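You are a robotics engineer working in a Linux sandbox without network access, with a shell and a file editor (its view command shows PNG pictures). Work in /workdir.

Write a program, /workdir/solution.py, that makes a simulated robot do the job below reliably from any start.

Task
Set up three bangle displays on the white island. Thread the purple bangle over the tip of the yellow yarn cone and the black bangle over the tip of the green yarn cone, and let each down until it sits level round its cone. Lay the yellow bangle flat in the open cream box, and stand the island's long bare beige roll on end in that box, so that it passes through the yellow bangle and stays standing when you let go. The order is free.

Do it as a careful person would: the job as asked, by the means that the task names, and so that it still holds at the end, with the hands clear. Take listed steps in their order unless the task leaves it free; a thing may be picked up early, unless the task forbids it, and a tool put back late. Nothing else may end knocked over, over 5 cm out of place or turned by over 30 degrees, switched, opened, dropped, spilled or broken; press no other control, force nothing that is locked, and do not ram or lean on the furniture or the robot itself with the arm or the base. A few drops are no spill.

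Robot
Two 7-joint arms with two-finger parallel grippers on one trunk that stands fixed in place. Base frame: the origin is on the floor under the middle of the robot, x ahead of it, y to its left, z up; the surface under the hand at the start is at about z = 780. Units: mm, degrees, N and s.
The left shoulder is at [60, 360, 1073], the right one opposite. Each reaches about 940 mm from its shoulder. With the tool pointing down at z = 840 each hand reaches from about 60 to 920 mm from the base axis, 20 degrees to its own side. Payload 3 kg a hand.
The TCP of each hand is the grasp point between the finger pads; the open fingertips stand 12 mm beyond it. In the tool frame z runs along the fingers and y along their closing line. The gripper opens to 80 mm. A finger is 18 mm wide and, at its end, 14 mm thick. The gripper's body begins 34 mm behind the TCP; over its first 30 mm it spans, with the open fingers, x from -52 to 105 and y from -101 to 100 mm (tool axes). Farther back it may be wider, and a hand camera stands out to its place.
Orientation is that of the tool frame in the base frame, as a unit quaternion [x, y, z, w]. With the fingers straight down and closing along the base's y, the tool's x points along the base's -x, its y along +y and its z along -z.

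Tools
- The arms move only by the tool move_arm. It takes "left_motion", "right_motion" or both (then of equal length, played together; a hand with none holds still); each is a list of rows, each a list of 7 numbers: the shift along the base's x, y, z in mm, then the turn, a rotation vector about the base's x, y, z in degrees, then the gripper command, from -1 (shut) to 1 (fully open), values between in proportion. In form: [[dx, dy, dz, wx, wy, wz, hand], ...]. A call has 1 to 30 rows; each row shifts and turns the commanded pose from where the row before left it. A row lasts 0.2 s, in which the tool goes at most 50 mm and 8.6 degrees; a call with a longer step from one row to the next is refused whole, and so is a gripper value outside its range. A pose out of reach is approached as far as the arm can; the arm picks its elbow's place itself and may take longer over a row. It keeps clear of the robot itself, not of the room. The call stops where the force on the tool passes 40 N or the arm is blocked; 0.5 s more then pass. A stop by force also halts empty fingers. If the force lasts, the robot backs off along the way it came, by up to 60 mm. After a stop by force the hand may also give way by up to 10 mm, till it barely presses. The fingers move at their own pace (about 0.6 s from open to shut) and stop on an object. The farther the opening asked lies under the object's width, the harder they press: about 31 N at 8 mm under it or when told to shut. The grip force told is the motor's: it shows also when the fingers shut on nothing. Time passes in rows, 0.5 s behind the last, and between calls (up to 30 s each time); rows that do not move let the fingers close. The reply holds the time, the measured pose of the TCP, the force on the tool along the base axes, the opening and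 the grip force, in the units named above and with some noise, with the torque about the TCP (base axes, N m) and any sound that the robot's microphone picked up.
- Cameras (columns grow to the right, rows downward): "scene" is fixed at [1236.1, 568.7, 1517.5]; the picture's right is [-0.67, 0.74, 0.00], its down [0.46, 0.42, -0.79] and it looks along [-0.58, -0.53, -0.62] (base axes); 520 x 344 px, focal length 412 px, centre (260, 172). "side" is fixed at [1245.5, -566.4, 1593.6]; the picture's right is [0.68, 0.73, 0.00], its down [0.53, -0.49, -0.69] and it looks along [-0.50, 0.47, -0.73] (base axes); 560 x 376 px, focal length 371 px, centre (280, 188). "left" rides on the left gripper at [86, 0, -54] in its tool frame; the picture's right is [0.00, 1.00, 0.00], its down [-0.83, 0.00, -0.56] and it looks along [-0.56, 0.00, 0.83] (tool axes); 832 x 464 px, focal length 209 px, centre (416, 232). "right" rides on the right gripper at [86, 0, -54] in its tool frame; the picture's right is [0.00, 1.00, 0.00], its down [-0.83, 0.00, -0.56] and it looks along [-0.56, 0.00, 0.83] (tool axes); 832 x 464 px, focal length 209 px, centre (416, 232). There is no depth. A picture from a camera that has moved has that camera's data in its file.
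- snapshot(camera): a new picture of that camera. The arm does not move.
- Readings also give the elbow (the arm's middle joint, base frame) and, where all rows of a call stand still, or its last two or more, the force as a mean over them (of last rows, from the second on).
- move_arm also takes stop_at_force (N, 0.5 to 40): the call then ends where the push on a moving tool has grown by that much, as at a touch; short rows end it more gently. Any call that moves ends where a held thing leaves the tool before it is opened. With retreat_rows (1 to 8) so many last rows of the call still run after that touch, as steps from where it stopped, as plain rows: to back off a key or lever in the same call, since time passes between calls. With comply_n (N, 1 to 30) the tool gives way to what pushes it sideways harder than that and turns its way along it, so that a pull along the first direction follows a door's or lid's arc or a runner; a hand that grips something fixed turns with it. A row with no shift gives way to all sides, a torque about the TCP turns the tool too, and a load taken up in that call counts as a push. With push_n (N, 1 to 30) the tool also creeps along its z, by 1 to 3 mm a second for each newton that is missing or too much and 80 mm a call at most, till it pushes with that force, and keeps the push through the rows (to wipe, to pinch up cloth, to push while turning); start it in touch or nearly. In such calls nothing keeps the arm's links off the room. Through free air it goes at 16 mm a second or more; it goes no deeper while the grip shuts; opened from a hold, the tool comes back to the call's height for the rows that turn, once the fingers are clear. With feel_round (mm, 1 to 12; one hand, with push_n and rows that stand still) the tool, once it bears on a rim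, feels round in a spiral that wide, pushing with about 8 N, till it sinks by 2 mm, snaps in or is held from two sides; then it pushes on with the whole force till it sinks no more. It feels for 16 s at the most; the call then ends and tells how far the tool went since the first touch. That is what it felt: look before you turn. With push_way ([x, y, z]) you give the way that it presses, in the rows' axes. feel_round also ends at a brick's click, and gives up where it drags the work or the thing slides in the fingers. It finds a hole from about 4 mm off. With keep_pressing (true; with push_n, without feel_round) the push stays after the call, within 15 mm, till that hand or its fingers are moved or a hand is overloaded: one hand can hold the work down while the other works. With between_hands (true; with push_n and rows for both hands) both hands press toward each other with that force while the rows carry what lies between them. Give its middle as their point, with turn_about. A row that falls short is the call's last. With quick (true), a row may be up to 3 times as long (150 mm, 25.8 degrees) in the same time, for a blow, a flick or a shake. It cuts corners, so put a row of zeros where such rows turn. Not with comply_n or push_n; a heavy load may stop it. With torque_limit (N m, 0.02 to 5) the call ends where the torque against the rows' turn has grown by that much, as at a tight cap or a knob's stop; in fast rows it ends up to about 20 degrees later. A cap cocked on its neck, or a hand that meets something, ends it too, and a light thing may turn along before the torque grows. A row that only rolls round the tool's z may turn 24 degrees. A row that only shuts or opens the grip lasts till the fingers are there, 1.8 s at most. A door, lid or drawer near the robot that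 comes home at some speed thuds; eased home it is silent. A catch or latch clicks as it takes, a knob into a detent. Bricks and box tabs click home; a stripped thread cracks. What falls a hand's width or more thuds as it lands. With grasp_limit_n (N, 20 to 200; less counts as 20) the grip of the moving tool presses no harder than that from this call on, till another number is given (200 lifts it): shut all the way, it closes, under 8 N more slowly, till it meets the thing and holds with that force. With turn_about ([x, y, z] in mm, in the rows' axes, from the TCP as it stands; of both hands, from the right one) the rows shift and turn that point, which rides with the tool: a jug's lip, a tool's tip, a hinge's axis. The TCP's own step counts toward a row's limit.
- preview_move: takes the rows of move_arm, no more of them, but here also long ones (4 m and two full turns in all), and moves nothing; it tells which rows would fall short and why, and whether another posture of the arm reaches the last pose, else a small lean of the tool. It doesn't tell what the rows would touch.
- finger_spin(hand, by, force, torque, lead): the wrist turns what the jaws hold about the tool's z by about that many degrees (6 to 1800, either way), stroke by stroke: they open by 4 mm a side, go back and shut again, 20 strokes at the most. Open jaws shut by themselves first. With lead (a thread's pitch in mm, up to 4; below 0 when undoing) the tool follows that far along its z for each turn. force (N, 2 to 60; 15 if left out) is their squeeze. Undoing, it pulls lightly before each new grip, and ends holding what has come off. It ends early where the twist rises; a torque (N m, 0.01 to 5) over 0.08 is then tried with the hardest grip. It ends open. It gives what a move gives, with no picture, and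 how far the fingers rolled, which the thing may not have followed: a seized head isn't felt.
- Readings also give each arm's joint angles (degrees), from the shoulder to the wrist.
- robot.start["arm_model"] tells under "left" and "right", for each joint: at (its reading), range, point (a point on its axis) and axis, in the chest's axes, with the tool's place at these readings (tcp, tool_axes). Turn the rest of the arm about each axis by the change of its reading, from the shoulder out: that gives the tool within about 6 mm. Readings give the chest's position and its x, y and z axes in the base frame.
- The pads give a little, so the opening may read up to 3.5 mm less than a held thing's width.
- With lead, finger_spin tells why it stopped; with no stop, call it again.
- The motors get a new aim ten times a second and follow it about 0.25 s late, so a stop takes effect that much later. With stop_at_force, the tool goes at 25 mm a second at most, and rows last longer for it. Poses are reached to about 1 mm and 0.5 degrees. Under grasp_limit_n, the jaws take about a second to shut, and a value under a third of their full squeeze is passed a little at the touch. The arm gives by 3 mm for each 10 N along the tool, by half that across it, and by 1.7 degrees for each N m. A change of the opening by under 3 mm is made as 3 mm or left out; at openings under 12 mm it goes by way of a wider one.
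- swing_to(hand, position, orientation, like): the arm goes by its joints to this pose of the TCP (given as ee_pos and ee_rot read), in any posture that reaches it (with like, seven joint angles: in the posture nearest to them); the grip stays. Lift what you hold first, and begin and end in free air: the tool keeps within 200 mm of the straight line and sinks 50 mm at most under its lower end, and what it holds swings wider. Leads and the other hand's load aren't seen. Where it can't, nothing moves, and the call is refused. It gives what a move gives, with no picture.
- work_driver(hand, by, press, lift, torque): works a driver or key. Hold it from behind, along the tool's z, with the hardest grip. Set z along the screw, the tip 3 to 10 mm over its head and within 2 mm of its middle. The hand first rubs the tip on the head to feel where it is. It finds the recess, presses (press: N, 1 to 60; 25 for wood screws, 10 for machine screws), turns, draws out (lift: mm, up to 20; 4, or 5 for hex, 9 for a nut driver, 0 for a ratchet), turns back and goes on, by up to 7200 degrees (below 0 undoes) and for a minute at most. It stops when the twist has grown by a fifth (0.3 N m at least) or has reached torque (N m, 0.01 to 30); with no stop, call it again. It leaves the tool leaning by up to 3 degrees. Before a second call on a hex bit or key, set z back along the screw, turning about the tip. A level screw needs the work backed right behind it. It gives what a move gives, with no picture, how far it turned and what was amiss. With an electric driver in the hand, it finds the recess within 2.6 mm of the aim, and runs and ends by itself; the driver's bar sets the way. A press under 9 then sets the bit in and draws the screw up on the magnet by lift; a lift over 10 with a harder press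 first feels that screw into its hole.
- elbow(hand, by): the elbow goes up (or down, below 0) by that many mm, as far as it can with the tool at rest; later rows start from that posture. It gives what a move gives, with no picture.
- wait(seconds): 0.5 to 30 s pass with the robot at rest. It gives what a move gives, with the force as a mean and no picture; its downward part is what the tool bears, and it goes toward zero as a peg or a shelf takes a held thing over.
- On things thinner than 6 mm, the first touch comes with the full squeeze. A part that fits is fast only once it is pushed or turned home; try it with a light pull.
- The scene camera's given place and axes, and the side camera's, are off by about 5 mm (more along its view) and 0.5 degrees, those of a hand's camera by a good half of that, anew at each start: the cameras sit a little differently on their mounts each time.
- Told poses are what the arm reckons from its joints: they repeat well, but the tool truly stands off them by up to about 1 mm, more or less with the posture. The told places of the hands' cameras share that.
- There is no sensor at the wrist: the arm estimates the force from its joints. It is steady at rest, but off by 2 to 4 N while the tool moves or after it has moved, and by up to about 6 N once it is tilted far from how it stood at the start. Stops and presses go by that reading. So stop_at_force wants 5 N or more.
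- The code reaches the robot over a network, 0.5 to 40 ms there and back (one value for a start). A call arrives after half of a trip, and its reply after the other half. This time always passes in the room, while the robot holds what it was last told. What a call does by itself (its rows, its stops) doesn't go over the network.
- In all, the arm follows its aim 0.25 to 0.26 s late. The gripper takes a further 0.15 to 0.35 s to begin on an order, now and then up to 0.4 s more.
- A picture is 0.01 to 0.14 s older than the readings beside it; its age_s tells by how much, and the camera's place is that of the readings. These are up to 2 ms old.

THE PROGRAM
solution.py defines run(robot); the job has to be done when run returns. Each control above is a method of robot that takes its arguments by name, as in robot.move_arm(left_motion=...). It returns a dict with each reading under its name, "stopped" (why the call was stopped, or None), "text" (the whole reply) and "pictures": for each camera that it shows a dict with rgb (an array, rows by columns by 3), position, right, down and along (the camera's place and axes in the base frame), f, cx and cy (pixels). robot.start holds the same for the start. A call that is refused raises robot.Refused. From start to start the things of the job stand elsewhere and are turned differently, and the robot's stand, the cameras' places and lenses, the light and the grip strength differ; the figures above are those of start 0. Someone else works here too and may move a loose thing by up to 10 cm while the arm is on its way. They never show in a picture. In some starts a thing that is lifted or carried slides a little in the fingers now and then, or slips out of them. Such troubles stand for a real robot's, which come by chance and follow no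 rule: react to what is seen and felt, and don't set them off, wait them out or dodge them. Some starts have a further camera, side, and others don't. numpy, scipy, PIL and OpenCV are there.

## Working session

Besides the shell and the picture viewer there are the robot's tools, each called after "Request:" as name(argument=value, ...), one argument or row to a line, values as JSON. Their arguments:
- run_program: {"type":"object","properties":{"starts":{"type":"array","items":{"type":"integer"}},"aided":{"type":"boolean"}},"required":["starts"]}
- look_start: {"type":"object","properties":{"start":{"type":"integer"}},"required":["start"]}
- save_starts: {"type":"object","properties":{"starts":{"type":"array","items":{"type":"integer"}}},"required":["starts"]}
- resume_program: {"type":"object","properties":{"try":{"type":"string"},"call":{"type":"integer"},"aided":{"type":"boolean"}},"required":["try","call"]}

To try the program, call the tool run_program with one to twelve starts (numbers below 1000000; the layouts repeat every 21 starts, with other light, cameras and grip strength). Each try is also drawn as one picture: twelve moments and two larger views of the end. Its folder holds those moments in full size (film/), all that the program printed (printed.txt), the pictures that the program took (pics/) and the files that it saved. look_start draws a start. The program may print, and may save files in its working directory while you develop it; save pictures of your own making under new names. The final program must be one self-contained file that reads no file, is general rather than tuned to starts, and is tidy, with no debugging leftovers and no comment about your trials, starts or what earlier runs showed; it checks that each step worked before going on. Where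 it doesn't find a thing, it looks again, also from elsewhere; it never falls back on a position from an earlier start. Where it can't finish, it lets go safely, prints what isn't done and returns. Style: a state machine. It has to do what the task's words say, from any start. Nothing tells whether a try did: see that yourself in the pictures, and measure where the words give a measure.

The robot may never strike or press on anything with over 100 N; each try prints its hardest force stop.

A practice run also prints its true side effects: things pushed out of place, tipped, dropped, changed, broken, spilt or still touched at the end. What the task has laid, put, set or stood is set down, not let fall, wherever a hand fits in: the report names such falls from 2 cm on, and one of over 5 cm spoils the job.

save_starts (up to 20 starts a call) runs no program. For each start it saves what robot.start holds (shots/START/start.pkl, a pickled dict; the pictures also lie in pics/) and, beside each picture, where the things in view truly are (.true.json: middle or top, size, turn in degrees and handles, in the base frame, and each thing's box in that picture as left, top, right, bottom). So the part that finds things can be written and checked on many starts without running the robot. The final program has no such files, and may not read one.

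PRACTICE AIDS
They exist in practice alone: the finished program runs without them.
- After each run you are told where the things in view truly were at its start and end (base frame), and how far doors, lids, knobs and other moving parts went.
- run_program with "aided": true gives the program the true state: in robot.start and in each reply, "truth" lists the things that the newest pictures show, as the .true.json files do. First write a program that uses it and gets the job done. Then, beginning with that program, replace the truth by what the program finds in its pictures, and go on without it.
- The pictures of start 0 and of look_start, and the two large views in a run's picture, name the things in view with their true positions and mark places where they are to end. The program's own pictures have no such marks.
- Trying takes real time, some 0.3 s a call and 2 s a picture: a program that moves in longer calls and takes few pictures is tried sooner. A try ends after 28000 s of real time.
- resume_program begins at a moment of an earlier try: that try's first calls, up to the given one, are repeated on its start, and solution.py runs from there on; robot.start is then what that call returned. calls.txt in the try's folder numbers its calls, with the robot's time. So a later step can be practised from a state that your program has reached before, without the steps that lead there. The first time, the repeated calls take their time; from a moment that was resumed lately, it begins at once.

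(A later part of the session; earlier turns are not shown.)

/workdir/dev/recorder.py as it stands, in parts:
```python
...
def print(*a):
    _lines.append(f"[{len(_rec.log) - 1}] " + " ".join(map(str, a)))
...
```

```bash
cd /workdir && cat runs/018_start332/printed.txt && cat runs/018_start332/calls.txt | head -170
```

```text
Setback: the roll is not in the right hand.
Done: the purple bangle level round the yellow cone.
Done: the black bangle level round the green cone.
Done: the yellow bangle flat in the box.
Done: the roll on end in the box, through the yellow bangle.
1 1.9 s move_arm
2 3.6 s move_arm
3 5.6 s swing_to
4 7.6 s swing_to
5 9.7 s swing_to
6 10.8 s swing_to
7 11.8 s wait
8 11.8 s snapshot
9 14.1 s swing_to
10 15.1 s wait
11 15.1 s snapshot
12 16.9 s swing_to
13 17.9 s wait
14 18.0 s snapshot
15 20.2 s swing_to
16 22.2 s swing_to
17 24.1 s swing_to
18 25.0 s swing_to
19 26.1 s wait
20 26.1 s snapshot
21 28.3 s swing_to
22 29.3 s wait
23 29.3 s snapshot
24 31.0 s swing_to
25 32.0 s wait
26 32.0 s snapshot
27 32.3 s snapshot
28 32.3 s snapshot
29 40.2 s swing_to
30 42.0 s swing_to
31 43.0 s wait
32 43.0 s snapshot
33 44.6 s move_arm
34 45.7 s wait
35 45.7 s snapshot
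36 47.9 s move_arm
37 48.9 s wait
38 48.9 s snapshot
39 50.3 s move_arm
40 51.7 s move_arm
41 53.2 s move_arm
42 55.3 s move_arm
43 56.3 s wait
44 56.3 s snapshot
45 57.5 s swing_to
46 59.0 s swing_to
47 60.0 s wait
48 60.0 s snapshot
49 60.8 s move_arm
50 63.1 s move_arm
51 64.2 s wait
52 64.2 s snapshot
53 68.5 s move_arm
54 69.6 s move_arm
55 70.6 s wait
56 70.6 s snapshot
57 72.2 s move_arm
58 73.5 s move_arm
59 75.2 s move_arm
60 76.2 s wait
61 76.2 s snapshot
62 78.2 s swing_to
63 80.8 s swing_to
64 84.5 s swing_to
65 86.3 s swing_to
66 87.3 s swing_to
67 88.3 s wait
68 88.4 s snapshot
69 90.0 s move_arm
70 91.0 s wait
71 91.0 s snapshot
72 93.4 s move_arm
73 94.4 s wait
74 94.4 s snapshot
75 96.0 s move_arm
76 98.0 s move_arm
77 100.9 s move_arm
78 101.9 s wait
79 101.9 s snapshot
80 103.2 s swing_to
81 105.1 s swing_to
82 106.1 s wait
83 106.1 s snapshot
84 107.9 s move_arm
85 110.3 s move_arm
86 111.3 s wait
87 111.3 s snapshot
88 115.8 s move_arm
89 116.8 s move_arm
90 117.8 s wait
91 117.8 s snapshot
92 119.2 s move_arm
93 120.5 s move_arm
94 122.2 s move_arm
95 123.2 s wait
96 123.2 s snapshot
97 125.2 s swing_to
98 127.0 s swing_to
99 131.8 s move_arm
100 134.5 s swing_to
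101 137.2 s swing_to
102 138.2 s wait
103 138.2 s snapshot
104 139.7 s move_arm
105 140.7 s wait
106 140.7 s snapshot
107 142.9 s move_arm
108 148.8 s move_arm
109 150.9 s move_arm
110 151.9 s wait
111 151.9 s snapshot
112 153.4 s swing_to
113 154.4 s wait
114 154.4 s snapshot
115 155.4 s move_arm
116 158.9 s move_arm
117 159.9 s wait
118 159.9 s snapshot
119 165.3 s move_arm
120 166.4 s move_arm
121 167.4 s wait
122 167.4 s snapshot
123 169.4 s move_arm
124 171.1 s move_arm
125 172.1 s wait
126 172.2 s snapshot
127 174.9 s swing_to
128 176.9 s swing_to
129 179.5 s move_arm
130 184.5 s move_arm
131 186.4 s swing_to
132 188.4 s swing_to
133 189.4 s wait
134 189.4 s snapshot
135 191.2 s move_arm
136 192.2 s wait
137 192.2 s snapshot
138 194.7 s move_arm
139 196.4 s move_arm
140 197.9 s move_arm
141 198.9 s wait
142 203.8 s move_arm
143 205.1 s swing_to
144 207.1 s swing_to
145 209.0 s swing_to
146 210.7 s move_arm
147 213.2 s swing_to
148 214.2 s wait
149 214.2 s snapshot
150 216.2 s swing_to
151 217.2 s wait
152 217.2 s snapshot
153 218.2 s swing_to
154 220.3 s swing_to
155 221.3 s wait
156 221.3 s snapshot
157 223.1 s swing_to
158 224.0 s swing_to
159 225.0 s wait
160 225.0 s snapshot
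161 227.3 s swing_to
162 228.3 s wait
163 228.3 s snapshot
164 230.6 s swing_to
165 231.7 s wait
166 231.7 s snapshot
167 231.8 s snapshot
168 231.8 s snapshot
169 237.6 s move_arm
170 240.3 s swing_to
```

```bash
cd /workdir && cat runs/020_start332/solution.py; cp runs/020_start332/solution.py solution.py
```

```text
def run(robot):
    s = robot.start
    print(s.get("stopped"))
    print({k: s[k] for k in ("t", "right_ee_pos", "right_ft_force", "right_gripper_width", "right_finger_force") if k in s})
    print(s.get("text", "")[:700])
```

Request:
resume_program(
  try="018_start332",
  call=108,
)

```text
start 332: the program ran to its end; ended at 149 s after 0 calls; force stops 1, the hardest at 40 N; side effects: bangle is still touched; picture: runs/021_start332/film.png
truly, at the start (base frame, mm): bangle middle [887.0, 384.0, 788.0], turned 130.0 degrees; yarn cone middle [866.0, 197.0, 847.0], turned -12.0 degrees; bangle middle [752.0, -402.0, 788.0], turned -3.0 degrees; yarn cone middle [715.0, -207.0, 847.0], turned -94.0 degrees; bangle middle [735.0, 99.0, 788.0], turned 106.0 degrees; small gift box middle [837.0, -139.0, 802.0], turned -171.0 degrees; bracelet roll middle [607.0, -156.0, 801.0], turned 96.0 degrees; bangle middle [610.0, -350.0, 788.0], turned -90.0 degrees
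truly, at the end (base frame, mm): bangle middle [866.0, 197.0, 878.0], turned 142.0 degrees; yarn cone middle [866.0, 197.0, 847.0], turned -12.0 degrees; bangle middle [714.0, -208.0, 878.0], turned 1.0 degrees; yarn cone middle [714.0, -208.0, 847.0], turned -94.0 degrees; bangle middle [735.0, 99.0, 788.0], turned 106.0 degrees; small gift box middle [837.0, -139.0, 802.0], turned -171.0 degrees; bracelet roll middle [607.0, -156.0, 801.0], turned 96.0 degrees; island shell drawer middle [616.0, -5.0, 653.0], slid to 0.0 (shut 0.0, open 336.0); sunglasses middle [990.0, 2.0, 804.0], turned -78.0 degrees; bead bracelet middle [1063.0, 126.0, 784.0], turned -50.0 degrees; earring holder middle [948.0, -160.0, 800.0], turned -100.0 degrees; island bracelet drawer middle [616.0, 408.0, 653.0], slid to 0.0 (shut 0.0, open 336.0); sorting dish middle [1090.0, 330.0, 792.0], turned -90.0 degrees
truly, parts that move: snap press lever turns from 0 (shut) to 48 (open) degrees: -0 at the start, -0 to -0 on the way, -0 at the end; snap press ram slides from 0 (shut) to 40 (open) mm: -0 at the start, -0 to -0 on the way, -0 at the end; island bracelet drawer slides from 0 (shut) to 336 (open) mm: 0 at the start, 0 to 0 on the way, 0 at the end; island shell drawer slides from 0 (shut) to 336 (open) mm: 0 at the start, 0 to 0 on the way, 0 at the end; hat stretcher crank turns from 0 (shut) to 360 (open) degrees: 0 at the start, 0 to 0 on the way, 0 at the end; island ribbon drawer slides from 0 (shut) to 336 (open) mm: 0 at the start, 0 to 0 on the way, 0 at the end; hat stretcher block slides from -22 (shut) to 0 (open) mm: 0 at the start, 0 to 0 on the way, 0 at the end; hat stretcher nut slides from -1 (shut) to 26 (open) mm: 0 at the start, 0 to 0 on the way, 0 at the end
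None
{'t': 148.8, 'right_ee_pos': [734.5, 98.3, 797.3], 'right_ft_force': [-0.7, 1.9, 0.5], 'right_gripper_width': 32.4, 'right_finger_force': 0.0}
t: 148.8
left_ee_pos: [540.8, 419.4, 1289.7]
left_ee_rot: [0.956, -0.002, 0.295, -0.001]
left_ft_force: [0.2, 1.2, 0.3]
left_mean force: [0.2, 1.28, 0.28]
left_moment: [-0.15, -0.05, 0.09]
left_gripper_width: 80.0
left_finger_force: 0.1
left_joint angles: [14.4, -33.6, -17.8, 129.8, -10.4, 48.4, -179.3]
left_elbow: [-39.9, 412.1, 1380.1]
right_ee_pos: [734.5, 98.3, 797.3]
right_ee_rot: [0.985, 0.136, 0.104, -0.014]
right_ft_force: [-0.7, 1.9, 0.5]
right_mean force: [-0.75, 1.91, 0.51]
right_moment: [-0.04, -0.14, 0.2]
right_gripper_width: 32.4
right_finger_force: 0.0
right_joint angles: [32.5, 66.3, 3.9, 57.1, -10.1, 45.6, -155.6]
right_elbow: [329.0, -182.1, 1125.0]
right joints allow a tur
```

Request:
resume_program(
  try="018_start332",
  call=76,
)

```text
start 332: the program ran to its end; ended at 98 s after 0 calls; force stops 1, the hardest at 40 N; side effects: bangle is still touched; picture: runs/022_start332/film.png
truly, at the start (base frame, mm): bangle middle [887.0, 384.0, 788.0], turned 130.0 degrees; yarn cone middle [866.0, 197.0, 847.0], turned -12.0 degrees; bangle middle [752.0, -402.0, 788.0], turned -3.0 degrees; yarn cone middle [715.0, -207.0, 847.0], turned -94.0 degrees; bangle middle [735.0, 99.0, 788.0], turned 106.0 degrees; small gift box middle [837.0, -139.0, 802.0], turned -171.0 degrees; bracelet roll middle [607.0, -156.0, 801.0], turned 96.0 degrees; bangle middle [610.0, -350.0, 788.0], turned -90.0 degrees
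truly, at the end (base frame, mm): bangle middle [866.0, 197.0, 878.0], turned 142.0 degrees; yarn cone middle [866.0, 197.0, 847.0], turned -12.0 degrees; bangle middle [752.0, -402.0, 788.0], turned -3.0 degrees; yarn cone middle [715.0, -207.0, 847.0], turned -94.0 degrees; bangle middle [735.0, 99.0, 788.0], turned 106.0 degrees; small gift box middle [837.0, -139.0, 802.0], turned -171.0 degrees; bracelet roll middle [607.0, -156.0, 801.0], turned 96.0 degrees; leather tab middle [730.0, -520.0, 782.0], turned -84.0 degrees; leather tab middle [775.0, -520.0, 782.0], turned -90.0 degrees; bangle middle [610.0, -350.0, 788.0], turned -90.0 degrees; island ribbon drawer middle [616.0, -418.0, 653.0], slid to 0.0 (shut 0.0, open 336.0); snap press ram middle [890.0, -540.0, 925.0], slid to -0.0 (shut 0.0, open 40.0); hat stretcher crank middle [977.0, -295.0, 812.0], turned to 0.0 degrees (shut 0.0, open 360.0); earring holder middle [948.0, -160.0, 800.0], turned -100.0 degrees; snap press lever middle [888.0, -540.0, 1100.0], turned to -0.0 degrees (shut 0.0, open 48.0); island shell drawer middle [616.0, -5.0, 653.0], slid to 0.0 (shut 0.0, open 336.0)
truly, parts that move: snap press lever turns from 0 (shut) to 48 (open) degrees: -0 at the start, -0 to -0 on the way, -0 at the end; snap press ram slides from 0 (shut) to 40 (open) mm: -0 at the start, -0 to -0 on the way, -0 at the end; island bracelet drawer slides from 0 (shut) to 336 (open) mm: 0 at the start, 0 to 0 on the way, 0 at the end; island shell drawer slides from 0 (shut) to 336 (open) mm: 0 at the start, 0 to 0 on the way, 0 at the end; hat stretcher crank turns from 0 (shut) to 360 (open) degrees: 0 at the start, 0 to 0 on the way, 0 at the end; island ribbon drawer slides from 0 (shut) to 336 (open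) mm: 0 at the start, 0 to 0 on the way, 0 at the end; hat stretcher block slides from -22 (shut) to 0 (open) mm: 0 at the start, 0 to 0 on the way, 0 at the end; hat stretcher nut slides from -1 (shut) to 26 (open) mm: 0 at the start, 0 to 0 on the way, 0 at the end
None
{'t': 98.0, 'right_ee_pos': [751.1, -399.6, 796.7], 'right_ft_force': [1.1, 2.5, -1.7], 'right_gripper_width': 74.4, 'right_finger_force': 36.1}
t: 98.0
left_ee_pos: [540.4, 419.4, 1289.5]
left_ee_rot: [0.956, -0.002, 0.295, -0.001]
left_ft_force: [0.1, 1.0, -1.2]
left_mean force: [0.06, 0.95, -1.15]
left_moment: [-0.02, -0.22, 0.04]
left_gripper_width: 80.0
left_finger_force: 0.1
left_joint angles: [14.3, -33.7, -17.7, 129.9, -10.3, 48.4, -179.3]
left_elbow: [-39.9, 411.1, 1380.1]
right_ee_pos: [751.1, -399.6, 796.7]
right_ee_rot: [0.84, -0.501, 0.178, 0.105]
right_ft_force: [1.1, 2.5, -1.7]
right_mean force: [1.11, 2.49, -1.72]
right_moment: [-0.25, 0.02, -0.09]
right_gripper_width: 74.4
right_finger_force: 36.1
right_joint angles: [0.3, 43.8, -1.9, 98.9, -39.8, 31.2, -86.0]
right_elbow: [338.0, -361.1, 1244.0]
right joints allow a
```

```bash
cd /workdir && wc -l src/*.py && sed -n 1,400p src/30_*.py
```

```text
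  107 src/00_head.py
  117 src/10_things.py
  440 src/20_vision.py
  236 src/30_arm.py
  177 src/40_plan.py
  464 src/50_job.py
 1541 total
# --------------------------------------------------------------------------
# The arms
# --------------------------------------------------------------------------

class Setback(Exception):
    """A step did not go as planned."""


def balls_at(xs, ys, zs, radius):
    middles = corners(xs, ys, zs)
    return np.column_stack([middles, np.full(len(middles), radius)])


def hand_balls(opening):
    """Balls (x, y, z, radius) in the tool frame that fill the fingers, the hand and its camera."""
    fingers = [balls_at((-3.5, 3.5), (-opening / 2 - out, opening / 2 + out), (z,), 7.5)
               for out, z in ((7, 5.5), (7, -2), (13, -11), (19, -20), (19, -29))]
    return np.vstack(fingers + [
        balls_at((-11, 11), np.linspace(-95, 95, 20), (-43,), 9),
        balls_at((0,), np.linspace(-82, 82, 9), (-58, -84), 23),
        balls_at((-42,), (-7, 7), (-55, -70), 12),
        balls_at((95,), (0,), (-65,), 23),
        balls_at((45, 65), (0,), (-83,), 12),
        balls_at((0,), (-62, 62), (-130,), 34),
        balls_at((0,), (0,), (-125, -165, -205, -225), 52)])


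def placed(poses, balls):
    """The balls as they stand for each of the poses."""
    middles = balls[:, :3] @ np.swapaxes(poses[..., :3, :3], -1, -2) + poses[..., None, :3, 3]
    return np.concatenate([middles, np.broadcast_to(balls[:, 3:], middles[..., :1].shape)], -1)


class Chain:
    """Kinematics of one arm, for many postures (rows of joint angles) at once."""

    STRAIGHT_ELBOW = 30.0
    # Balls of the wrist and forearm: along the sixth axis, towards the elbow, radius.
    FOREARM = np.array([[0, 0, 66], [72, 0, 64], [75, 60, 58], [55, 130, 58],
                        [20, 200, 66], [0, 280, 70], [0, 380, 90]], float)

    def __init__(self, model, chest):
        self.rest = np.array(model["at"])
        self.low, self.high = np.array(model["range"], float).T
        self.low[3] = max(self.low[3], self.STRAIGHT_ELBOW)
        self.points = to_world(chest, np.array(model["point"]))
        self.axes = unit(model["axis"]) @ chest[:3, :3].T
        tool = Rotation.from_matrix(np.transpose(model["tool_axes"])).as_matrix()
        self.tool = chest @ pose_of(model["tcp"], tool)

    def forward(self, joints):
        """Tool poses, and a point on each joint's axis with that axis."""
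        angles = np.radians(joints - self.rest)[:, :, None, None]
        rotation, shift = np.tile(np.eye(3), (len(joints), 1, 1)), 0
        points, axes = [], []
        for j, (point, axis) in enumerate(zip(self.points, self.axes)):
            points.append(rotation @ point + shift)
            axes.append(rotation @ axis)
            cross = np.cross(np.eye(3), axis)
            rotation = rotation @ (np.eye(3) + np.sin(angles[:, j]) * cross
                                   + (1 - np.cos(angles[:, j])) * (cross @ cross))
            shift = points[-1] - rotation @ point
        poses = np.tile(np.eye(4), (len(joints), 1, 1))
        poses[:, :3, :3], poses[:, :3, 3] = rotation, shift
        return poses @ self.tool, np.stack(points, 1), np.stack(axes, 1)

    def solve(self, targets, joints, rounds, settle=0):
        """Postures near the given ones that reach the targets, and whether they do.

        In the first settle rounds the joints also move away from their limits.
        """
        middle, half = (self.low + self.high) / 2, (self.high - self.low) / 2
        for count in range(rounds):
            poses, points, axes = self.forward(joints)
            twist = Rotation.from_matrix(targets[..., :3, :3] @ np.swapaxes(poses[:, :3, :3], 1, 2))
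            error = np.hstack([targets[..., :3, 3] - poses[:, :3, 3], 200 * twist.as_rotvec()])
            across = np.concatenate([np.cross(axes, poses[:, None, :3, 3] - points), 200 * axes], 2)
            jacobian = np.swapaxes(across, 1, 2)
            wish = -0.3 * ((joints - middle) / half) ** 5
            wish[:, 2] -= 0.15 * np.radians(joints[:, 2])
            wish = wish[..., None] * (count < settle)
            step = wish + across @ np.linalg.solve(jacobian @ across + 100 * np.eye(6),
                                                   error[..., None] - jacobian @ wish)
            step = np.degrees(step[..., 0])
            step *= 25 / np.maximum(25, np.abs(step).max(1, keepdims=True))
            joints = np.clip(joints + step, self.low + 3, self.high - 3)
        return joints, np.linalg.norm(error, axis=1) < 1.0

    def margin(self, joints):
        return np.minimum(joints - self.low, self.high - joints).min(-1)

    def balls(self, joints, carried):
        """Balls that fill the arm in each posture, after those that its tool carries."""
        poses, points, axes = self.forward(joints)
        wrist, back = points[:, 5, None], unit(points[:, 3] - points[:, 5])[:, None]
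        middles = wrist + self.FOREARM[:, :1] * axes[:, 5, None] + self.FOREARM[:, 1:2] * back
        radii = np.broadcast_to(self.FOREARM[:, 2:], middles[..., :1].shape)
        return np.concatenate([placed(poses, carried), np.concatenate([middles, radii], 2)], 1)


class Arm:
    """One arm's moves.  Both arms share the dictionary of the newest readings."""

    def __init__(self, robot, side, readings):
        self.robot, self.side, self.readings = robot, side, readings
        self.sign = 1 if side == "left" else -1
        chest = pose_of(readings["chest position"], np.transpose(readings["chest axes"]))
        self.chain = Chain(readings["arm_model"][side], chest)
        self.asked = OPEN
        self.load = self.grip = self.in_hand = None
        self.cast = self.mount = None

    @property
    def pose(self):
        return pose_of(self.readings[self.side + "_ee_pos"],
                       Rotation.from_quat(self.readings[self.side + "_ee_rot"]).as_matrix())

    @property
    def joints(self):
        return np.array(self.readings[self.side + "_joint angles"])

    @property
    def opening(self):
        return self.readings[self.side + "_gripper_width"]

    def carried(self):
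        """Balls of the hand and of what it holds, in the tool frame."""
        balls = hand_balls(self.opening)
        if self.load:
            balls = np.vstack([placed(self.in_hand, self.load.shape.balls), balls])
        return balls

    def balls(self):
        return self.chain.balls(self.joints[None], hand_balls(self.opening))[0]

    def call(self, control, **arguments):
        """Runs a control and tells whether it ran to its end."""
        try:
            reply = getattr(self.robot, control)(**arguments)
        except self.robot.Refused as refusal:
            raise Setback(f"the {self.side} arm refused a move: {refusal}") from None
        self.readings.update(reply)
        return not reply["stopped"]

    def rows(self, step, count, **options):
        row = [*map(float, step), self.asked / (OPEN / 2) - 1]
        return self.call("move_arm", **{self.side + "_motion": [row] * count}, **options)

    def rest(self):
        self.call("wait", seconds=0.5)

    def shoot(self):
        """A picture of the hand's camera, with the tool's pose and the opening."""
        self.rest()
        return self.robot.snapshot(camera=self.side)["pictures"][self.side], self.pose, self.opening

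    def calibrate(self, shots):
        """Finds the camera's tint and mounting from shots with open fingers."""
        pictures = [picture for picture, _, _ in shots]
        self.cast = colour_cast(pictures)
        told = np.linalg.inv(shots[-1][1]) @ camera_pose(pictures[-1])
        self.mount = camera_mount(pictures, self.cast, told)

    def view(self, shot, other_balls):
        picture, tool, opening = shot
        parts = [to_world(tool, part) for part in gripper_parts(opening)]
        return View(picture, self.cast, tool @ self.mount, other_balls, parts)

    def reaches(self, pose):
        return self.chain.solve(pose[None], self.joints[None], 12)[1][0]

    def set_opening(self, opening):
        if opening != self.asked or abs(opening - self.opening) > 4:
            self.asked = opening
            self.rows(np.zeros(6), 3)

    def check_hold(self):
        if self.load and not self.grip.holds(self.opening):
            raise Setback(f"the {self.load.name} is not in the {self.side} hand")

    def recheck_load(self):
        """Gives the fingers time to settle, and forgets a load that is gone."""
        self.rest()
        if self.load and not self.grip.holds(self.opening):
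            self.load.pose = self.load = None

    def slide(self, target, pace=20.0, force=None):
        """Straight move, of pace mm a row at the most; tells whether nothing stopped it."""
        shift = target[:3, 3] - self.pose[:3, 3]
        twist = Rotation.from_matrix(target[:3, :3] @ self.pose[:3, :3].T).as_rotvec(degrees=True)
        count = int(np.clip(max(np.linalg.norm(shift) / pace, np.linalg.norm(twist) / 3) + 1, 1, 30))
        options = {"stop_at_force": force} if force else {}
        free = self.rows(np.r_[shift, twist] / count, count, **options)
        self.check_hold()
        return free

    def move(self, target, pace=20.0, force=None):
        """Straight move that has to arrive.  A first light stop may be noise, so it goes on once."""
        if not self.slide(target, pace, force) and force:
            self.slide(target, pace, force + 3)
        if np.linalg.norm(target[:3, 3] - self.pose[:3, 3]) > 4:
            raise Setback(f"the {self.side} hand stopped short of its aim")

    def press_down(self, target):
        """Goes down towards a pose till a light push takes the hand no farther."""
        for _ in range(4):
            height = self.pose[2, 3]
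            self.slide(target, 2, 5)
            if self.pose[2, 3] > height - 2.5:
                return

    def let_go(self):
        """Lowers the load where it is till it touches, and opens."""
        self.load.pose = self.load = None
        self.press_down(shifted(self.pose, (TABLE + 14 - self.pose[2, 3]) * UP))
        self.set_opening(self.grip.after)

    def draw_up(self):
        if self.pose[2, 3] < TABLE + 260:
            self.slide(shifted(self.pose, 110 * UP), force=10)

    def swing(self, path, target):
        """Follows the postures of a path in short legs, and ends at the target pose."""
        stops = [q for a, b in zip(path, path[1:])
                 for q in np.linspace(a, b, int(np.abs(b - a).max() / 60) + 2)[1:]]
        poses = self.chain.forward(np.array(stops))[0]
        poses[-1] = target
        for joints, pose in zip(stops, poses):
            free = self.call("swing_to", hand=self.side, position=pose[:3, 3].tolist(),
                             orientation=Rotation.from_matrix(pose[:3, :3]).as_quat().tolist(),
                             like=joints.tolist())
            self.check_hold()
            if not free:
                raise Setback(f"the {self.side} arm was stopped on its way")
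```

Request:
resume_program(
  try="018_start332",
  call=41,
)

```text
start 332: the program ran to its end; ended at 53 s after 0 calls; force stops 1, the hardest at 40 N; side effects: bangle is still touched; picture: runs/023_start332/film.png
truly, at the start (base frame, mm): bangle middle [887.0, 384.0, 788.0], turned 130.0 degrees; yarn cone middle [866.0, 197.0, 847.0], turned -12.0 degrees; bangle middle [752.0, -402.0, 788.0], turned -3.0 degrees; yarn cone middle [715.0, -207.0, 847.0], turned -94.0 degrees; bangle middle [735.0, 99.0, 788.0], turned 106.0 degrees; small gift box middle [837.0, -139.0, 802.0], turned -171.0 degrees; bracelet roll middle [607.0, -156.0, 801.0], turned 96.0 degrees; bangle middle [610.0, -350.0, 788.0], turned -90.0 degrees
truly, at the end (base frame, mm): bangle middle [887.0, 384.0, 788.0], turned 130.0 degrees; yarn cone middle [866.0, 197.0, 847.0], turned -12.0 degrees; bangle middle [752.0, -402.0, 788.0], turned -3.0 degrees; yarn cone middle [715.0, -207.0, 847.0], turned -94.0 degrees; bangle middle [735.0, 99.0, 788.0], turned 106.0 degrees; small gift box middle [837.0, -139.0, 802.0], turned -171.0 degrees; bracelet roll middle [607.0, -156.0, 801.0], turned 96.0 degrees; sorting dish middle [1090.0, 330.0, 792.0], turned -90.0 degrees; island bracelet drawer middle [616.0, 408.0, 653.0], slid to 0.0 (shut 0.0, open 336.0); bead bracelet middle [1063.0, 126.0, 784.0], turned -50.0 degrees; sunglasses middle [990.0, 2.0, 804.0], turned -78.0 degrees; snap press lever middle [888.0, -540.0, 1100.0], turned to -0.0 degrees (shut 0.0, open 48.0); kanga towel middle [867.0, 803.0, 794.0], its own corners [[803.0, 672.0, 783.0], [720.0, 676.0, 783.0], [882.0, 869.0, 806.0], [1030.0, 787.0, 797.0]], 48% lying open
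truly, parts that move: snap press lever turns from 0 (shut) to 48 (open) degrees: -0 at the start, -0 to -0 on the way, -0 at the end; snap press ram slides from 0 (shut) to 40 (open) mm: -0 at the start, -0 to -0 on the way, -0 at the end; island bracelet drawer slides from 0 (shut) to 336 (open) mm: 0 at the start, 0 to 0 on the way, 0 at the end
None
{'t': 53.2, 'right_ee_pos': [540.9, -420.9, 1290.0], 'right_ft_force': [0.0, 4.0, -1.6], 'right_gripper_width': 80.0, 'right_finger_force': 0.0}
t: 53.2
left_ee_pos: [882.3, 383.7, 796.8]
left_ee_rot: [0.908, 0.148, 0.387, -0.062]
left_ft_force: [1.4, 1.9, -0.7]
left_mean force: [0.99, 1.87, 0.06]
left_moment: [-0.2, -0.33, 0.22]
left_gripper_width: 72.0
left_finger_force: 36.3
left_joint angles: [-2.6, 63.0, -4.2, 70.5, -76.5, 7.5, -91.1]
left_elbow: [378.1, 380.1, 1143.1]
right_ee_pos: [540.9, -420.9, 1290.0]
right_ee_rot: [0.956, 0.001, 0.292, 0.0]
right_ft_force: [0.0, 4.0, -1.6]
right_mean force: [0.01, 4.2, -1.57]
right_moment: [-0.04, -0.36, -0.04]
right_gripper_width: 80.0
right_finger_force: 0.0
right_joint angles: [13.9, -33.4, -17.5, 129.5, -10.0, 48.7, -179.6]
right_elbow: [-39.0, -410.1, 1380.0]
left joints allow a turn
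```

```bash
cd /workdir && cat src/50_job.py
```

```text
# --------------------------------------------------------------------------
# The goals
# --------------------------------------------------------------------------

class Goal:
    """A thing, and where it is to be.

    base: what it is set on or into; stops: the heights above its place at which it is
    lined up on the way down; near, level: by how much it may end aside and tilted.
    """

    PLAY = 12.0                 # by how much it may end too high or too low
    axis = UP
    entered = None

    def __init__(self, thing, base):
        self.thing, self.base = thing, base

    def ready(self):
        return self.thing.pose is not None and (not self.base or self.base.pose is not None)

    def poses(self):
        """The poses in which the thing may be let go."""
        return spun(pose_of(self.place), 15)

    def met(self, drop=0.0):
        return (self.ready() and apart(self.thing.pose, pose_of(self.place)) < self.near
                and abs(self.thing.place[2] - self.place[2]) < self.PLAY + drop
                and abs(self.thing.pose[:3, 2] @ self.axis) > np.cos(np.radians(self.level)))


class OnCone(Goal):
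    grips, stops, near, level = OUTSIDE_GRIPS, (80, 33), 12, 11

    def __str__(self):
        return f"the {self.thing.name} level round the {self.base.name}"

    @property
    def place(self):
        return self.base.place + Cone.SEAT * UP


class InBox(Goal):
    grips, stops, near, level = INSIDE_GRIPS, (130, 55), 24, 14

    def __str__(self):
        return f"the {self.thing.name} flat in the box"

    @property
    def entered(self):
        return self.base

    @property
    def place(self):
        return self.base.place + (Box.WALL + Bangle.HALF) * UP

    def poses(self):
        """A hand that has to lean far meets the rim just before the bangle meets the floor."""
        return [shifted(pose, drop * UP) for drop in (0, 6, 12) for pose in super().poses()]


class Standing(Goal):
    grips, stops, near, level = ROLL_GRIPS, (75, 30), 20, 4

    def __init__(self, thing, bedding):
        super().__init__(thing, bedding.thing)
        self.bedding = bedding

    def __str__(self):
        return f"the roll on end in the box, through the {self.base.name}"

    def ready(self):
        return super().ready() and self.bedding.met()

    @property
    def place(self):
        return np.r_[self.base.place[:2], TABLE + Box.WALL + Roll.HALF]


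class OnIsland(Goal):
    """A free spot, where a thing is put down to be taken up in another way."""

    stops, near, level = (100, 30), 30, 30

    def __init__(self, thing, scene, random):
        super().__init__(thing, None)
        self.grips = ROLL_GRIPS if thing is scene.roll else OUTSIDE_GRIPS + INSIDE_GRIPS
        spots = np.array([thing.shape.resting(*spot) for spot in
                          random.uniform([520, -380, 0], [820, 380, 180], (400, 3))])
        middles = placed(spots, thing.shape.balls)[..., :3]
        room = [solid.bulk(middles) for solid in [*scene.known(but=thing), scene.clutter]]
        room = np.min(room + [middles[..., 0] - 420], axis=(0, 2))
        self.spot = spots[np.argmax(np.minimum(room, 120) - 0.1 * np.abs(spots[:, 1, 3]))]
        self.place, self.axis = self.spot[:3, 3], self.spot[:3, 2]

    def poses(self):
        return spun(self.spot, 15) + spun(flipped(self.spot), 15)


# --------------------------------------------------------------------------
# The job
# --------------------------------------------------------------------------

class Job:
    """The state machine.  Each state is a method that returns the next one.

    survey -> choose -> reach -> grasp -> carry -> line_up -> lower -> release -> choose ...
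    A failed check leads to recover, too many of them to give_up.  The job is done when a
    survey shows all goals met.
    """

    HIGH = 1290.0
    LOOKOUTS = ((800, 430, 15), (680, 130, -20), (540, 420, 0))     # x, y, yaw for the left hand
    MOST_SETBACKS, MOST_PLANS = 20, 70

    def __init__(self, robot):
        self.robot = robot
        readings = dict(robot.start)
        self.arms = [Arm(robot, side, readings) for side in ("left", "right")]
        self.random = np.random.default_rng(0)
        self.scene = scene = Scene()
        purple, black, yellow, _ = scene.bangles
        bedding = InBox(yellow, scene.box)
        self.goals = [OnCone(purple, scene.cones[0]), OnCone(black, scene.cones[1]),
                      bedding, Standing(scene.roll, bedding)]
        self.arm = self.watcher = self.arms[0]
        self.goal = self.grip = self.picks = self.option = None
        self.surveyed = False
        self.drop = 0.0
        self.setbacks = self.plans = self.surveys = self.presses = 0
        self.tries = Counter()

    def run(self):
        state = self.begin
        while state:
            try:
                state = state()
            except Setback as setback:
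                print(f"Setback: {setback}.")
                self.setbacks += 1
                if state == self.give_up:
                    break
                state = self.recover if self.setbacks <= self.MOST_SETBACKS else self.give_up
        for goal in self.goals:
            print(f"{'Done' if goal.met() else 'Not done'}: {goal}.")

    # Helpers

    def other(self, arm):
        return self.arms[arm is self.arms[0]]

    def planner(self, arm, but=None, other_balls=None):
        other = self.other(arm)
        if other_balls is None:
            other_balls = other.chain.balls(other.joints[None], other.carried())[0]
        return Planner(arm, self.scene, but or arm.load, other_balls, self.random)

    def travel(self, arm, options, planner=None):
        """Swings to the first of the options that a clear path leads to, and returns it."""
        planner = planner or self.planner(arm)
        for option in options[:12]:
            path = planner.path(option.joints[0])
            if path:
                arm.swing(path, option.route[0])
                return option
        raise Setback(f"there is no clear way for the {arm.side} arm")

    def go_high(self, arm, lookout):
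        x, y, yaw = lookout
        pose = pose_of([x, arm.sign * y, self.HIGH], tool_rotation(arm.sign * yaw, 34))
        if differ(pose, arm.pose, 10, 3):
            self.travel(arm, self.planner(arm).options([[pose]], OPEN))

    def park(self):
        """Takes both hands clear, the higher one first."""
        for arm in sorted(self.arms, key=lambda arm: -arm.pose[2, 3]):
            self.go_high(arm, self.LOOKOUTS[-1])
            arm.set_opening(OPEN)

    def look(self, arm):
        view = arm.view(arm.shoot(), self.other(arm).balls())
        if self.arm.load:
            self.arm.check_hold()
            self.arm.load.pose = self.arm.pose @ self.arm.in_hand
        return [view]

    def find_again(self, thing, views):
        pose = self.scene.track(thing, views)
        if pose is None:
            raise Setback(f"the {thing.name} is not where it was")
        thing.pose = pose

    def check_load(self, views):
        """Measures how the load sits in the fingers."""
        arm, load = self.arm, self.arm.load
        others = self.scene.known(but=load)
        across = arm.pose[:3, 1]
        for pitch in (0, -20, 20, -45, 45):
            guess = pose_of(load.place, turn(across, pitch) @ load.pose[:3, :3])
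            found = held_fit(load, guess, arm.pose, views, others, arm.grip.deadband)
            if found.sound:
                load.pose = found.pose
                arm.in_hand = np.linalg.inv(arm.pose) @ load.pose
                return
        raise Setback(f"the {load.name} does not sit in the fingers as it should")

    def variety(self, thing, count):
        """Random costs, which lead to other ways with a thing that has been tried often."""
        return self.random.uniform(0, np.clip(self.tries[thing] - 1, 0, 4) / 2, count)

    def pick_options(self, arm, thing, grip):
        tools = np.array(spun(thing.pose, 15) + spun(flipped(thing.pose), 15)) @ np.linalg.inv(grip.in_hand)
        tools = tools[tools[:, 2, 2] < 0.1]
        extra = grip.cost + 3 * np.abs(tools[:, 2, 1])
        extra += self.variety(thing, len(tools))
        return self.planner(arm, but=thing).options(
            [pick_route(tool, grip) for tool in tools], grip.before, self.scene.box, extra)

    def place_options(self, arm, goal, grip, in_hand):
        poses = np.array(goal.poses())
        tools = poses @ np.linalg.inv(in_hand)
        extra = np.where(tools[:, 2, 2] < 0.4, 3 * np.abs(tools[:, 2, 1]), np.inf)
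        extra += 0.25 * (poses[:, 2, 3] - goal.place[2])
        extra += self.variety(goal.thing, len(tools))
        opening = max(grip.after, np.mean(grip.widths))
        return self.planner(arm, but=goal.thing).options(
            [place_route(tool, grip, goal.stops[0]) for tool in tools], opening, goal.entered, extra)

    def placeable(self, goal):
        return any(self.place_options(arm, goal, grip, grip.in_hand)
                   for arm, grip in itertools.product(self.arms, goal.grips))

    def candidates(self, left):
        """The goals in the order in which to try them, and after them detours over a free spot.

        The roll waits for the others, because it is easily knocked over.  A thing that has
        failed often goes to the back.
        """
        steps = [(goal, detour) for detour in (False, True) for goal in left if goal.ready()]
        steps.sort(key=lambda step: (self.tries[step[0].thing] // 5, isinstance(step[0], Standing)))
        for goal, detour in steps:
            if not detour:
                yield goal
            elif self.placeable(goal):
                yield OnIsland(goal.thing, self.scene, self.random)

    def plan(self, goal):
        """The hand and grip that suit both the picking and the placing best, or None."""
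        plans = []
        for arm, grip in itertools.product(self.arms, goal.grips):
            picks = self.pick_options(arm, goal.thing, grip)
            places = picks and self.place_options(arm, goal, grip, grip.in_hand)
            if places:
                plans.append((picks[0].cost + places[0].cost, arm, grip, picks))
        return min(plans, key=lambda plan: plan[0], default=None)

    def watch_options(self, placing):
        """Poses of the free hand from which its camera sees the roll and the box from the side."""
        holder, helper = self.arm, self.other(self.arm)
        swept = holder.chain.balls(placing.joints, holder.carried()).reshape(-1, 4)
        hand = placed(placing.route[WORK - 2:WORK + 1], hand_balls(holder.opening)).reshape(-1, 4)
        base, routes, extra = self.goal.base.place, [], []
        cones = [cone for cone in self.scene.cones if cone.pose is not None]
        for yaw, away, height, spin in itertools.product(range(0, 360, 20), (270, 340), (340, 410), (0, 180)):
            eye = base - away * heading(yaw) + height * UP
            camera = pose_of(eye, tool_rotation(yaw, 48) @ turn(UP, 90 + spin))
            sight = np.linspace(base, eye, 30)
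            past_hand = np.linalg.norm(sight[:, None] - hand[:, :3], axis=2) - hand[:, 3]
            free = min(gaps.min() for gaps in (past_hand, *(cone.bulk(sight) for cone in cones)))
            along = heading(yaw) @ placing.route[WORK][:3, 2]
            routes.append([camera @ np.linalg.inv(helper.mount)])
            extra.append(np.inf if along > 0.6 else 3 * along ** 2 + 3 * ramp(free, 40, 0) + away / 200)
        return self.planner(helper, other_balls=swept).options(routes, OPEN, extra=np.array(extra))

    def aim(self, height):
        """The tool pose that holds the load as its goal wants it, at a height above its place."""
        rotation, in_hand = self.option.route[WORK][:3, :3], self.arm.in_hand
        axis = rotation @ in_hand[:3, 2]
        rotation = bend(axis, self.goal.axis * np.sign(self.goal.axis @ axis)) @ rotation
        return pose_of(self.goal.place + (height + self.drop) * UP - rotation @ in_hand[:3, 3], rotation)

    def watch(self):
        """Looks at the load and at its base.  Tells whether the plan for setting it down holds.

        From the side, distances show less well, so a base stays put unless it has plainly moved.
        """
        goal = self.goal
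        if not goal.base:
            return True
        views, before = self.look(self.watcher), goal.base.pose
        self.check_load(views)
        moved = self.scene.notice_moves(views, but=(goal.thing, goal.base))
        from_side = self.watcher is not self.arm
        if not (from_side and self.scene.stays(goal.base, views)):
            self.find_again(goal.base, views)
        if from_side and not differ(goal.base.pose, before, 14, 10):
            goal.base.pose = before
        if not goal.ready():
            self.find_again(self.scene.box, views)
        if not goal.ready():
            raise Setback(f"the {goal.base.name} is out of place")
        aim = self.aim(0)
        return not moved and not differ(aim, self.option.route[WORK], 22, 8) and self.arm.reaches(aim)

    # States

    def begin(self):
        for arm in sorted(self.arms, key=lambda arm: arm.sign * arm.pose[1, 3], reverse=True):
            x, y, _ = self.LOOKOUTS[-1]
            arm.move(pose_of([x, arm.sign * y, self.HIGH], arm.pose[:3, :3]), 45)
        return self.survey

    def survey(self):
        """Looks over the island with both hands; each time from other places."""
        views = []
        for arm in self.arms:
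            aside = self.random.uniform(-1, 0.5, (2, 3)) * [90, 70, 15] * (self.surveys > 0)
            shots = []
            for lookout in [*(self.LOOKOUTS[:2] + aside), self.LOOKOUTS[-1]]:
                self.go_high(arm, lookout)
                shots.append(arm.shoot())
            if arm.mount is None:
                arm.calibrate(shots)
            views += [arm.view(shot, self.other(arm).balls()) for shot in shots]
        balls = np.vstack([arm.balls() for arm in self.arms])
        pictures = [self.robot.snapshot(camera=camera)["pictures"][camera]
                    for camera in ("scene", "side") if camera in self.robot.start["pictures"]]
        self.scene.survey(views, [View(p, colour_cast([p]), camera_pose(p), balls) for p in pictures])
        self.surveys += 1
        self.surveyed = True
        return self.choose

    def choose(self):
        """Plans the next goal.  The job ends only on a fresh survey."""
        left = [goal for goal in self.goals if not goal.met()]
        if not left:
            return None if self.surveyed else self.survey
        self.plans += 1
        if self.plans > self.MOST_PLANS:
            return self.give_up
        for goal in self.candidates(left):
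            plan = self.plan(goal)
            if plan:
                _, self.arm, self.grip, self.picks = plan
                self.goal = goal
                return self.reach
        self.scene.leeway = min(self.scene.leeway + 8, 24)
        raise Setback("what is left cannot be seen or reached")

    def reach(self):
        """Brings the fingers to the thing, and follows it with the camera on the way."""
        arm, thing, grip = self.arm, self.goal.thing, self.grip
        self.surveyed = False
        self.go_high(self.other(arm), self.LOOKOUTS[-1])
        arm.set_opening(grip.before)
        route, planned = self.travel(arm, self.picks).route, thing.pose
        for following in (2, 3, WORK) if grip.come.any() else (2, WORK):
            views = self.look(arm)
            moved = self.scene.notice_moves(views, but=(thing,))
            self.find_again(thing, views)
            if moved or differ(thing.pose, planned, 14, 6):
                arm.move(route[0])
                return self.choose
            arm.move(follow(planned, thing.pose) @ route[following], force=None if following == 2 else 6)
        return self.grasp

    def grasp(self):
        arm, thing = self.arm, self.goal.thing
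        self.tries[thing] += 1
        arm.set_opening(self.grip.hold)
        arm.load, arm.grip = thing, self.grip
        planned = arm.pose @ self.grip.in_hand
        arm.in_hand = np.linalg.inv(arm.pose) @ follow(planned, thing.pose) @ planned
        arm.check_hold()
        arm.move(shifted(arm.pose, 110 * UP), 14)
        if thing is not self.scene.roll:
            self.check_load(self.look(arm))
        return self.carry

    def carry(self):
        """Takes the load above its place.  The roll hides that from its own hand, so the other watches."""
        arm, goal = self.arm, self.goal
        self.plans += 1
        if self.plans > self.MOST_PLANS:
            return self.give_up
        self.go_high(self.other(arm), self.LOOKOUTS[-1])
        self.watcher = self.other(arm) if isinstance(goal, Standing) else arm
        options = self.place_options(arm, goal, arm.grip, arm.in_hand)
        if self.watcher is not arm:
            options = sorted(options[:12], key=lambda option: option.cost + min(
                (post.cost for post in self.watch_options(option)), default=np.inf))
        self.option = self.travel(arm, options)
        self.drop = (self.option.route[WORK] @ arm.in_hand)[2, 3] - goal.place[2]
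        if self.watcher is not arm:
            self.travel(self.watcher, self.watch_options(self.option))
        return self.line_up

    def line_up(self):
        """Brings the load from stop to stop, and corrects it there by what the camera shows."""
        arm = self.arm
        hover, low = self.goal.stops
        if not self.watch():
            return self.carry
        arm.move(self.aim(hover))
        for _ in range(3):
            arm.move(self.aim(low), force=6)
            if not self.watch():
                arm.move(shifted(arm.pose, (hover - low) * UP))
                return self.carry
            if not differ(self.aim(low), arm.pose, 1.5, 1.5):
                break
        return self.lower

    def lower(self):
        """Lets the load down till it rests, and checks there that it may be let go."""
        arm, goal = self.arm, self.goal
        arm.press_down(self.aim(-self.drop - 2 * goal.PLAY))
        arm.load.pose = arm.pose @ arm.in_hand
        if goal.base:
            self.check_load(self.look(self.watcher))
        if goal.met(self.drop):
            return self.release
        arm.move(shifted(arm.pose, (self.aim(goal.stops[0])[2, 3] - arm.pose[2, 3]) * UP))
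        self.presses += 1
        if self.presses % 3 == 0:
            raise Setback(f"the {goal.thing.name} did not go down into its place")
        return self.line_up

    def release(self):
        """Lets go, draws the fingers away and looks how the thing has come to rest."""
        arm, goal = self.arm, self.goal
        arm.load = None
        arm.set_opening(arm.grip.after)
        if arm.grip.go.any():
            arm.move(shifted(arm.pose, arm.pose[:3, :3] @ arm.grip.go), 10)
        arm.slide(shifted(arm.pose, 100 * UP))
        self.find_again(goal.thing, self.look(self.watcher))
        self.park()
        return self.choose if goal.met() else self.survey

    def recover(self):
        """Draws the hand up.  What it still holds is put down; then everything is looked for anew."""
        arm = self.arm
        arm.recheck_load()
        if arm.load and isinstance(self.goal, OnIsland):
            arm.let_go()
        arm.draw_up()
        if arm.load:
            self.goal = OnIsland(arm.load, self.scene, self.random)
            return self.carry
        self.park()
        return self.survey

    def give_up(self):
        """Sets down what is held, and takes the hands clear."""
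        self.arm.recheck_load()
        if self.arm.load:
            self.arm.let_go()
        self.arm.draw_up()
        self.park()


def run(robot):
    Job(robot).run()
```

```bash
cd /workdir && cat > solution.py <<'EOF'
def run(robot):
    s = robot.start
    print(s.get("stopped"))
    print(s.get("text", "")[:1800])
EOF
```

```text
(no output)
```

Request:
resume_program(
  try="018_start332",
  call=39,
)

```text
start 332: the program ran to its end; ended at 50 s after 0 calls; force stops 1, the hardest at 40 N; side effects: none; picture: runs/024_start332/film.png
truly, at the start (base frame, mm): bangle middle [887.0, 384.0, 788.0], turned 130.0 degrees; yarn cone middle [866.0, 197.0, 847.0], turned -12.0 degrees; bangle middle [752.0, -402.0, 788.0], turned -3.0 degrees; yarn cone middle [715.0, -207.0, 847.0], turned -94.0 degrees; bangle middle [735.0, 99.0, 788.0], turned 106.0 degrees; small gift box middle [837.0, -139.0, 802.0], turned -171.0 degrees; bracelet roll middle [607.0, -156.0, 801.0], turned 96.0 degrees; bangle middle [610.0, -350.0, 788.0], turned -90.0 degrees
truly, at the end (base frame, mm): bangle middle [887.0, 384.0, 788.0], turned 130.0 degrees; yarn cone middle [866.0, 197.0, 847.0], turned -12.0 degrees; bangle middle [752.0, -402.0, 788.0], turned -3.0 degrees; yarn cone middle [715.0, -207.0, 847.0], turned -94.0 degrees; bangle middle [735.0, 99.0, 788.0], turned 106.0 degrees; small gift box middle [837.0, -139.0, 802.0], turned -171.0 degrees; bracelet roll middle [607.0, -156.0, 801.0], turned 96.0 degrees; sorting dish middle [1090.0, 330.0, 792.0], turned -90.0 degrees; island bracelet drawer middle [616.0, 408.0, 653.0], slid to 0.0 (shut 0.0, open 336.0); bead bracelet middle [1063.0, 126.0, 784.0], turned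 -50.0 degrees; sunglasses middle [990.0, 2.0, 804.0], turned -78.0 degrees; snap press lever middle [888.0, -540.0, 1100.0], turned to -0.0 degrees (shut 0.0, open 48.0); kanga towel middle [867.0, 803.0, 794.0], its own corners [[803.0, 672.0, 783.0], [720.0, 676.0, 783.0], [882.0, 869.0, 806.0], [1030.0, 787.0, 797.0]], 48% lying open
truly, parts that move: snap press lever turns from 0 (shut) to 48 (open) degrees: -0 at the start, -0 to -0 on the way, -0 at the end; snap press ram slides from 0 (shut) to 40 (open) mm: -0 at the start, -0 to -0 on the way, -0 at the end; island bracelet drawer slides from 0 (shut) to 336 (open) mm: 0 at the start, 0 to 0 on the way, 0 at the end
stopped in row 2 (left hand): the force on the tool passed its limit at 40 N (the readings are from after the stop); the commanded pose is now the measured one
t: 50.3
left_ee_pos: [870.3, 381.0, 796.7]
left_ee_rot: [0.909, 0.149, 0.384, -0.061]
left_ft_force: [0.0, -0.3, 2.3]
left_moment: [-0.01, -0.13, 0.24]
left_gripper_width: 80.0
left_finger_force: 0.0
left_joint angles: [-1.0, 61.0, -6.4, 73.6, -79.5, 6.3, -86.2]
left_elbow: [376.0, 375.2, 1154.1]
right_ee_pos: [540.9, -420.9, 1290.1]
right_ee_rot: [0.956, 0.001, 0.292, 0.001]
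right_ft_force: [0.5, 4.0, -1.4]
right_moment: [-0.06, -0.31, -0.01]
right_gripper_width: 80.0
right_finger_force: 0.2
right_joint angles: [13.9, -33.4, -17.6, 129.5, -10.0, 48.7, -179.6]
right_elbow: [-39.0, -410.0, 1379.8]
left joints allow a turn about the tool's z of: [120.0, -320.0]
chest position: [0.1, -0.0, 1073.0]
chest axes: [[1.0, 0.0, 0.0], [0.0, 1.0, 0.0], [0.0, 0.0, 1.0]]
stops so far: 1, the hardest at 40 N
stopped in row 2 (left hand): the force on the tool passed its limit at 40 N (the readings are from after the stop); the commanded pose is now the measured one
```

Request:
resume_program(
  try="018_start332",
  call=40,
)

```text
start 332: the program ran to its end; ended at 52 s after 0 calls; force stops 1, the hardest at 40 N; side effects: none; picture: runs/025_start332/film.png
truly, at the start (base frame, mm): bangle middle [887.0, 384.0, 788.0], turned 130.0 degrees; yarn cone middle [866.0, 197.0, 847.0], turned -12.0 degrees; bangle middle [752.0, -402.0, 788.0], turned -3.0 degrees; yarn cone middle [715.0, -207.0, 847.0], turned -94.0 degrees; bangle middle [735.0, 99.0, 788.0], turned 106.0 degrees; small gift box middle [837.0, -139.0, 802.0], turned -171.0 degrees; bracelet roll middle [607.0, -156.0, 801.0], turned 96.0 degrees; bangle middle [610.0, -350.0, 788.0], turned -90.0 degrees
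truly, at the end (base frame, mm): bangle middle [887.0, 384.0, 788.0], turned 130.0 degrees; yarn cone middle [866.0, 197.0, 847.0], turned -12.0 degrees; bangle middle [752.0, -402.0, 788.0], turned -3.0 degrees; yarn cone middle [715.0, -207.0, 847.0], turned -94.0 degrees; bangle middle [735.0, 99.0, 788.0], turned 106.0 degrees; small gift box middle [837.0, -139.0, 802.0], turned -171.0 degrees; bracelet roll middle [607.0, -156.0, 801.0], turned 96.0 degrees; sorting dish middle [1090.0, 330.0, 792.0], turned -90.0 degrees; island bracelet drawer middle [616.0, 408.0, 653.0], slid to 0.0 (shut 0.0, open 336.0); bead bracelet middle [1063.0, 126.0, 784.0], turned -50.0 degrees; sunglasses middle [990.0, 2.0, 804.0], turned -78.0 degrees; snap press lever middle [888.0, -540.0, 1100.0], turned to -0.0 degrees (shut 0.0, open 48.0); kanga towel middle [867.0, 803.0, 794.0], its own corners [[803.0, 672.0, 783.0], [720.0, 676.0, 783.0], [882.0, 869.0, 806.0], [1030.0, 787.0, 797.0]], 48% lying open
truly, parts that move: island bracelet drawer slides from 0 (shut) to 336 (open) mm: 0 at the start, 0 to 0 on the way, 0 at the end; snap press lever turns from 0 (shut) to 48 (open) degrees: -0 at the start, -0 to -0 on the way, -0 at the end
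stopped in row 1 (left hand): the force on the tool changed by as much as was asked; the commanded pose now lies on the row's line, as far along as the tool got
t: 51.7
left_ee_pos: [882.5, 383.1, 796.7]
left_ee_rot: [0.909, 0.149, 0.384, -0.061]
left_ft_force: [1.0, 1.9, 0.8]
left_moment: [-0.39, -0.17, 0.11]
left_gripper_width: 80.0
left_finger_force: 0.0
left_joint angles: [-2.8, 63.1, -3.7, 70.5, -76.0, 7.8, -91.7]
left_elbow: [378.0, 381.2, 1143.1]
right_ee_pos: [540.9, -420.9, 1290.1]
right_ee_rot: [0.956, 0.001, 0.292, 0.001]
right_ft_force: [0.1, 4.3, -1.5]
right_moment: [-0.09, -0.28, -0.05]
right_gripper_width: 80.0
right_finger_force: 0.2
right_joint angles: [13.9, -33.4, -17.6, 129.5, -10.0, 48.7, -179.6]
right_elbow: [-39.0, -410.0, 1379.8]
left joints allow a turn about the tool's z of: [120.0, -310.0]
chest position: [0.1, -0.0, 1073.0]
chest axes: [[1.0, 0.0, 0.0], [0.0, 1.0, 0.0], [0.0, 0.0, 1.0]]
stops so far: 1, the hardest at 40 N
stopped in row 1 (left hand): the force on the tool changed by as much as was asked; the commanded pose now lies on the row's line, as far along as the tool got
```

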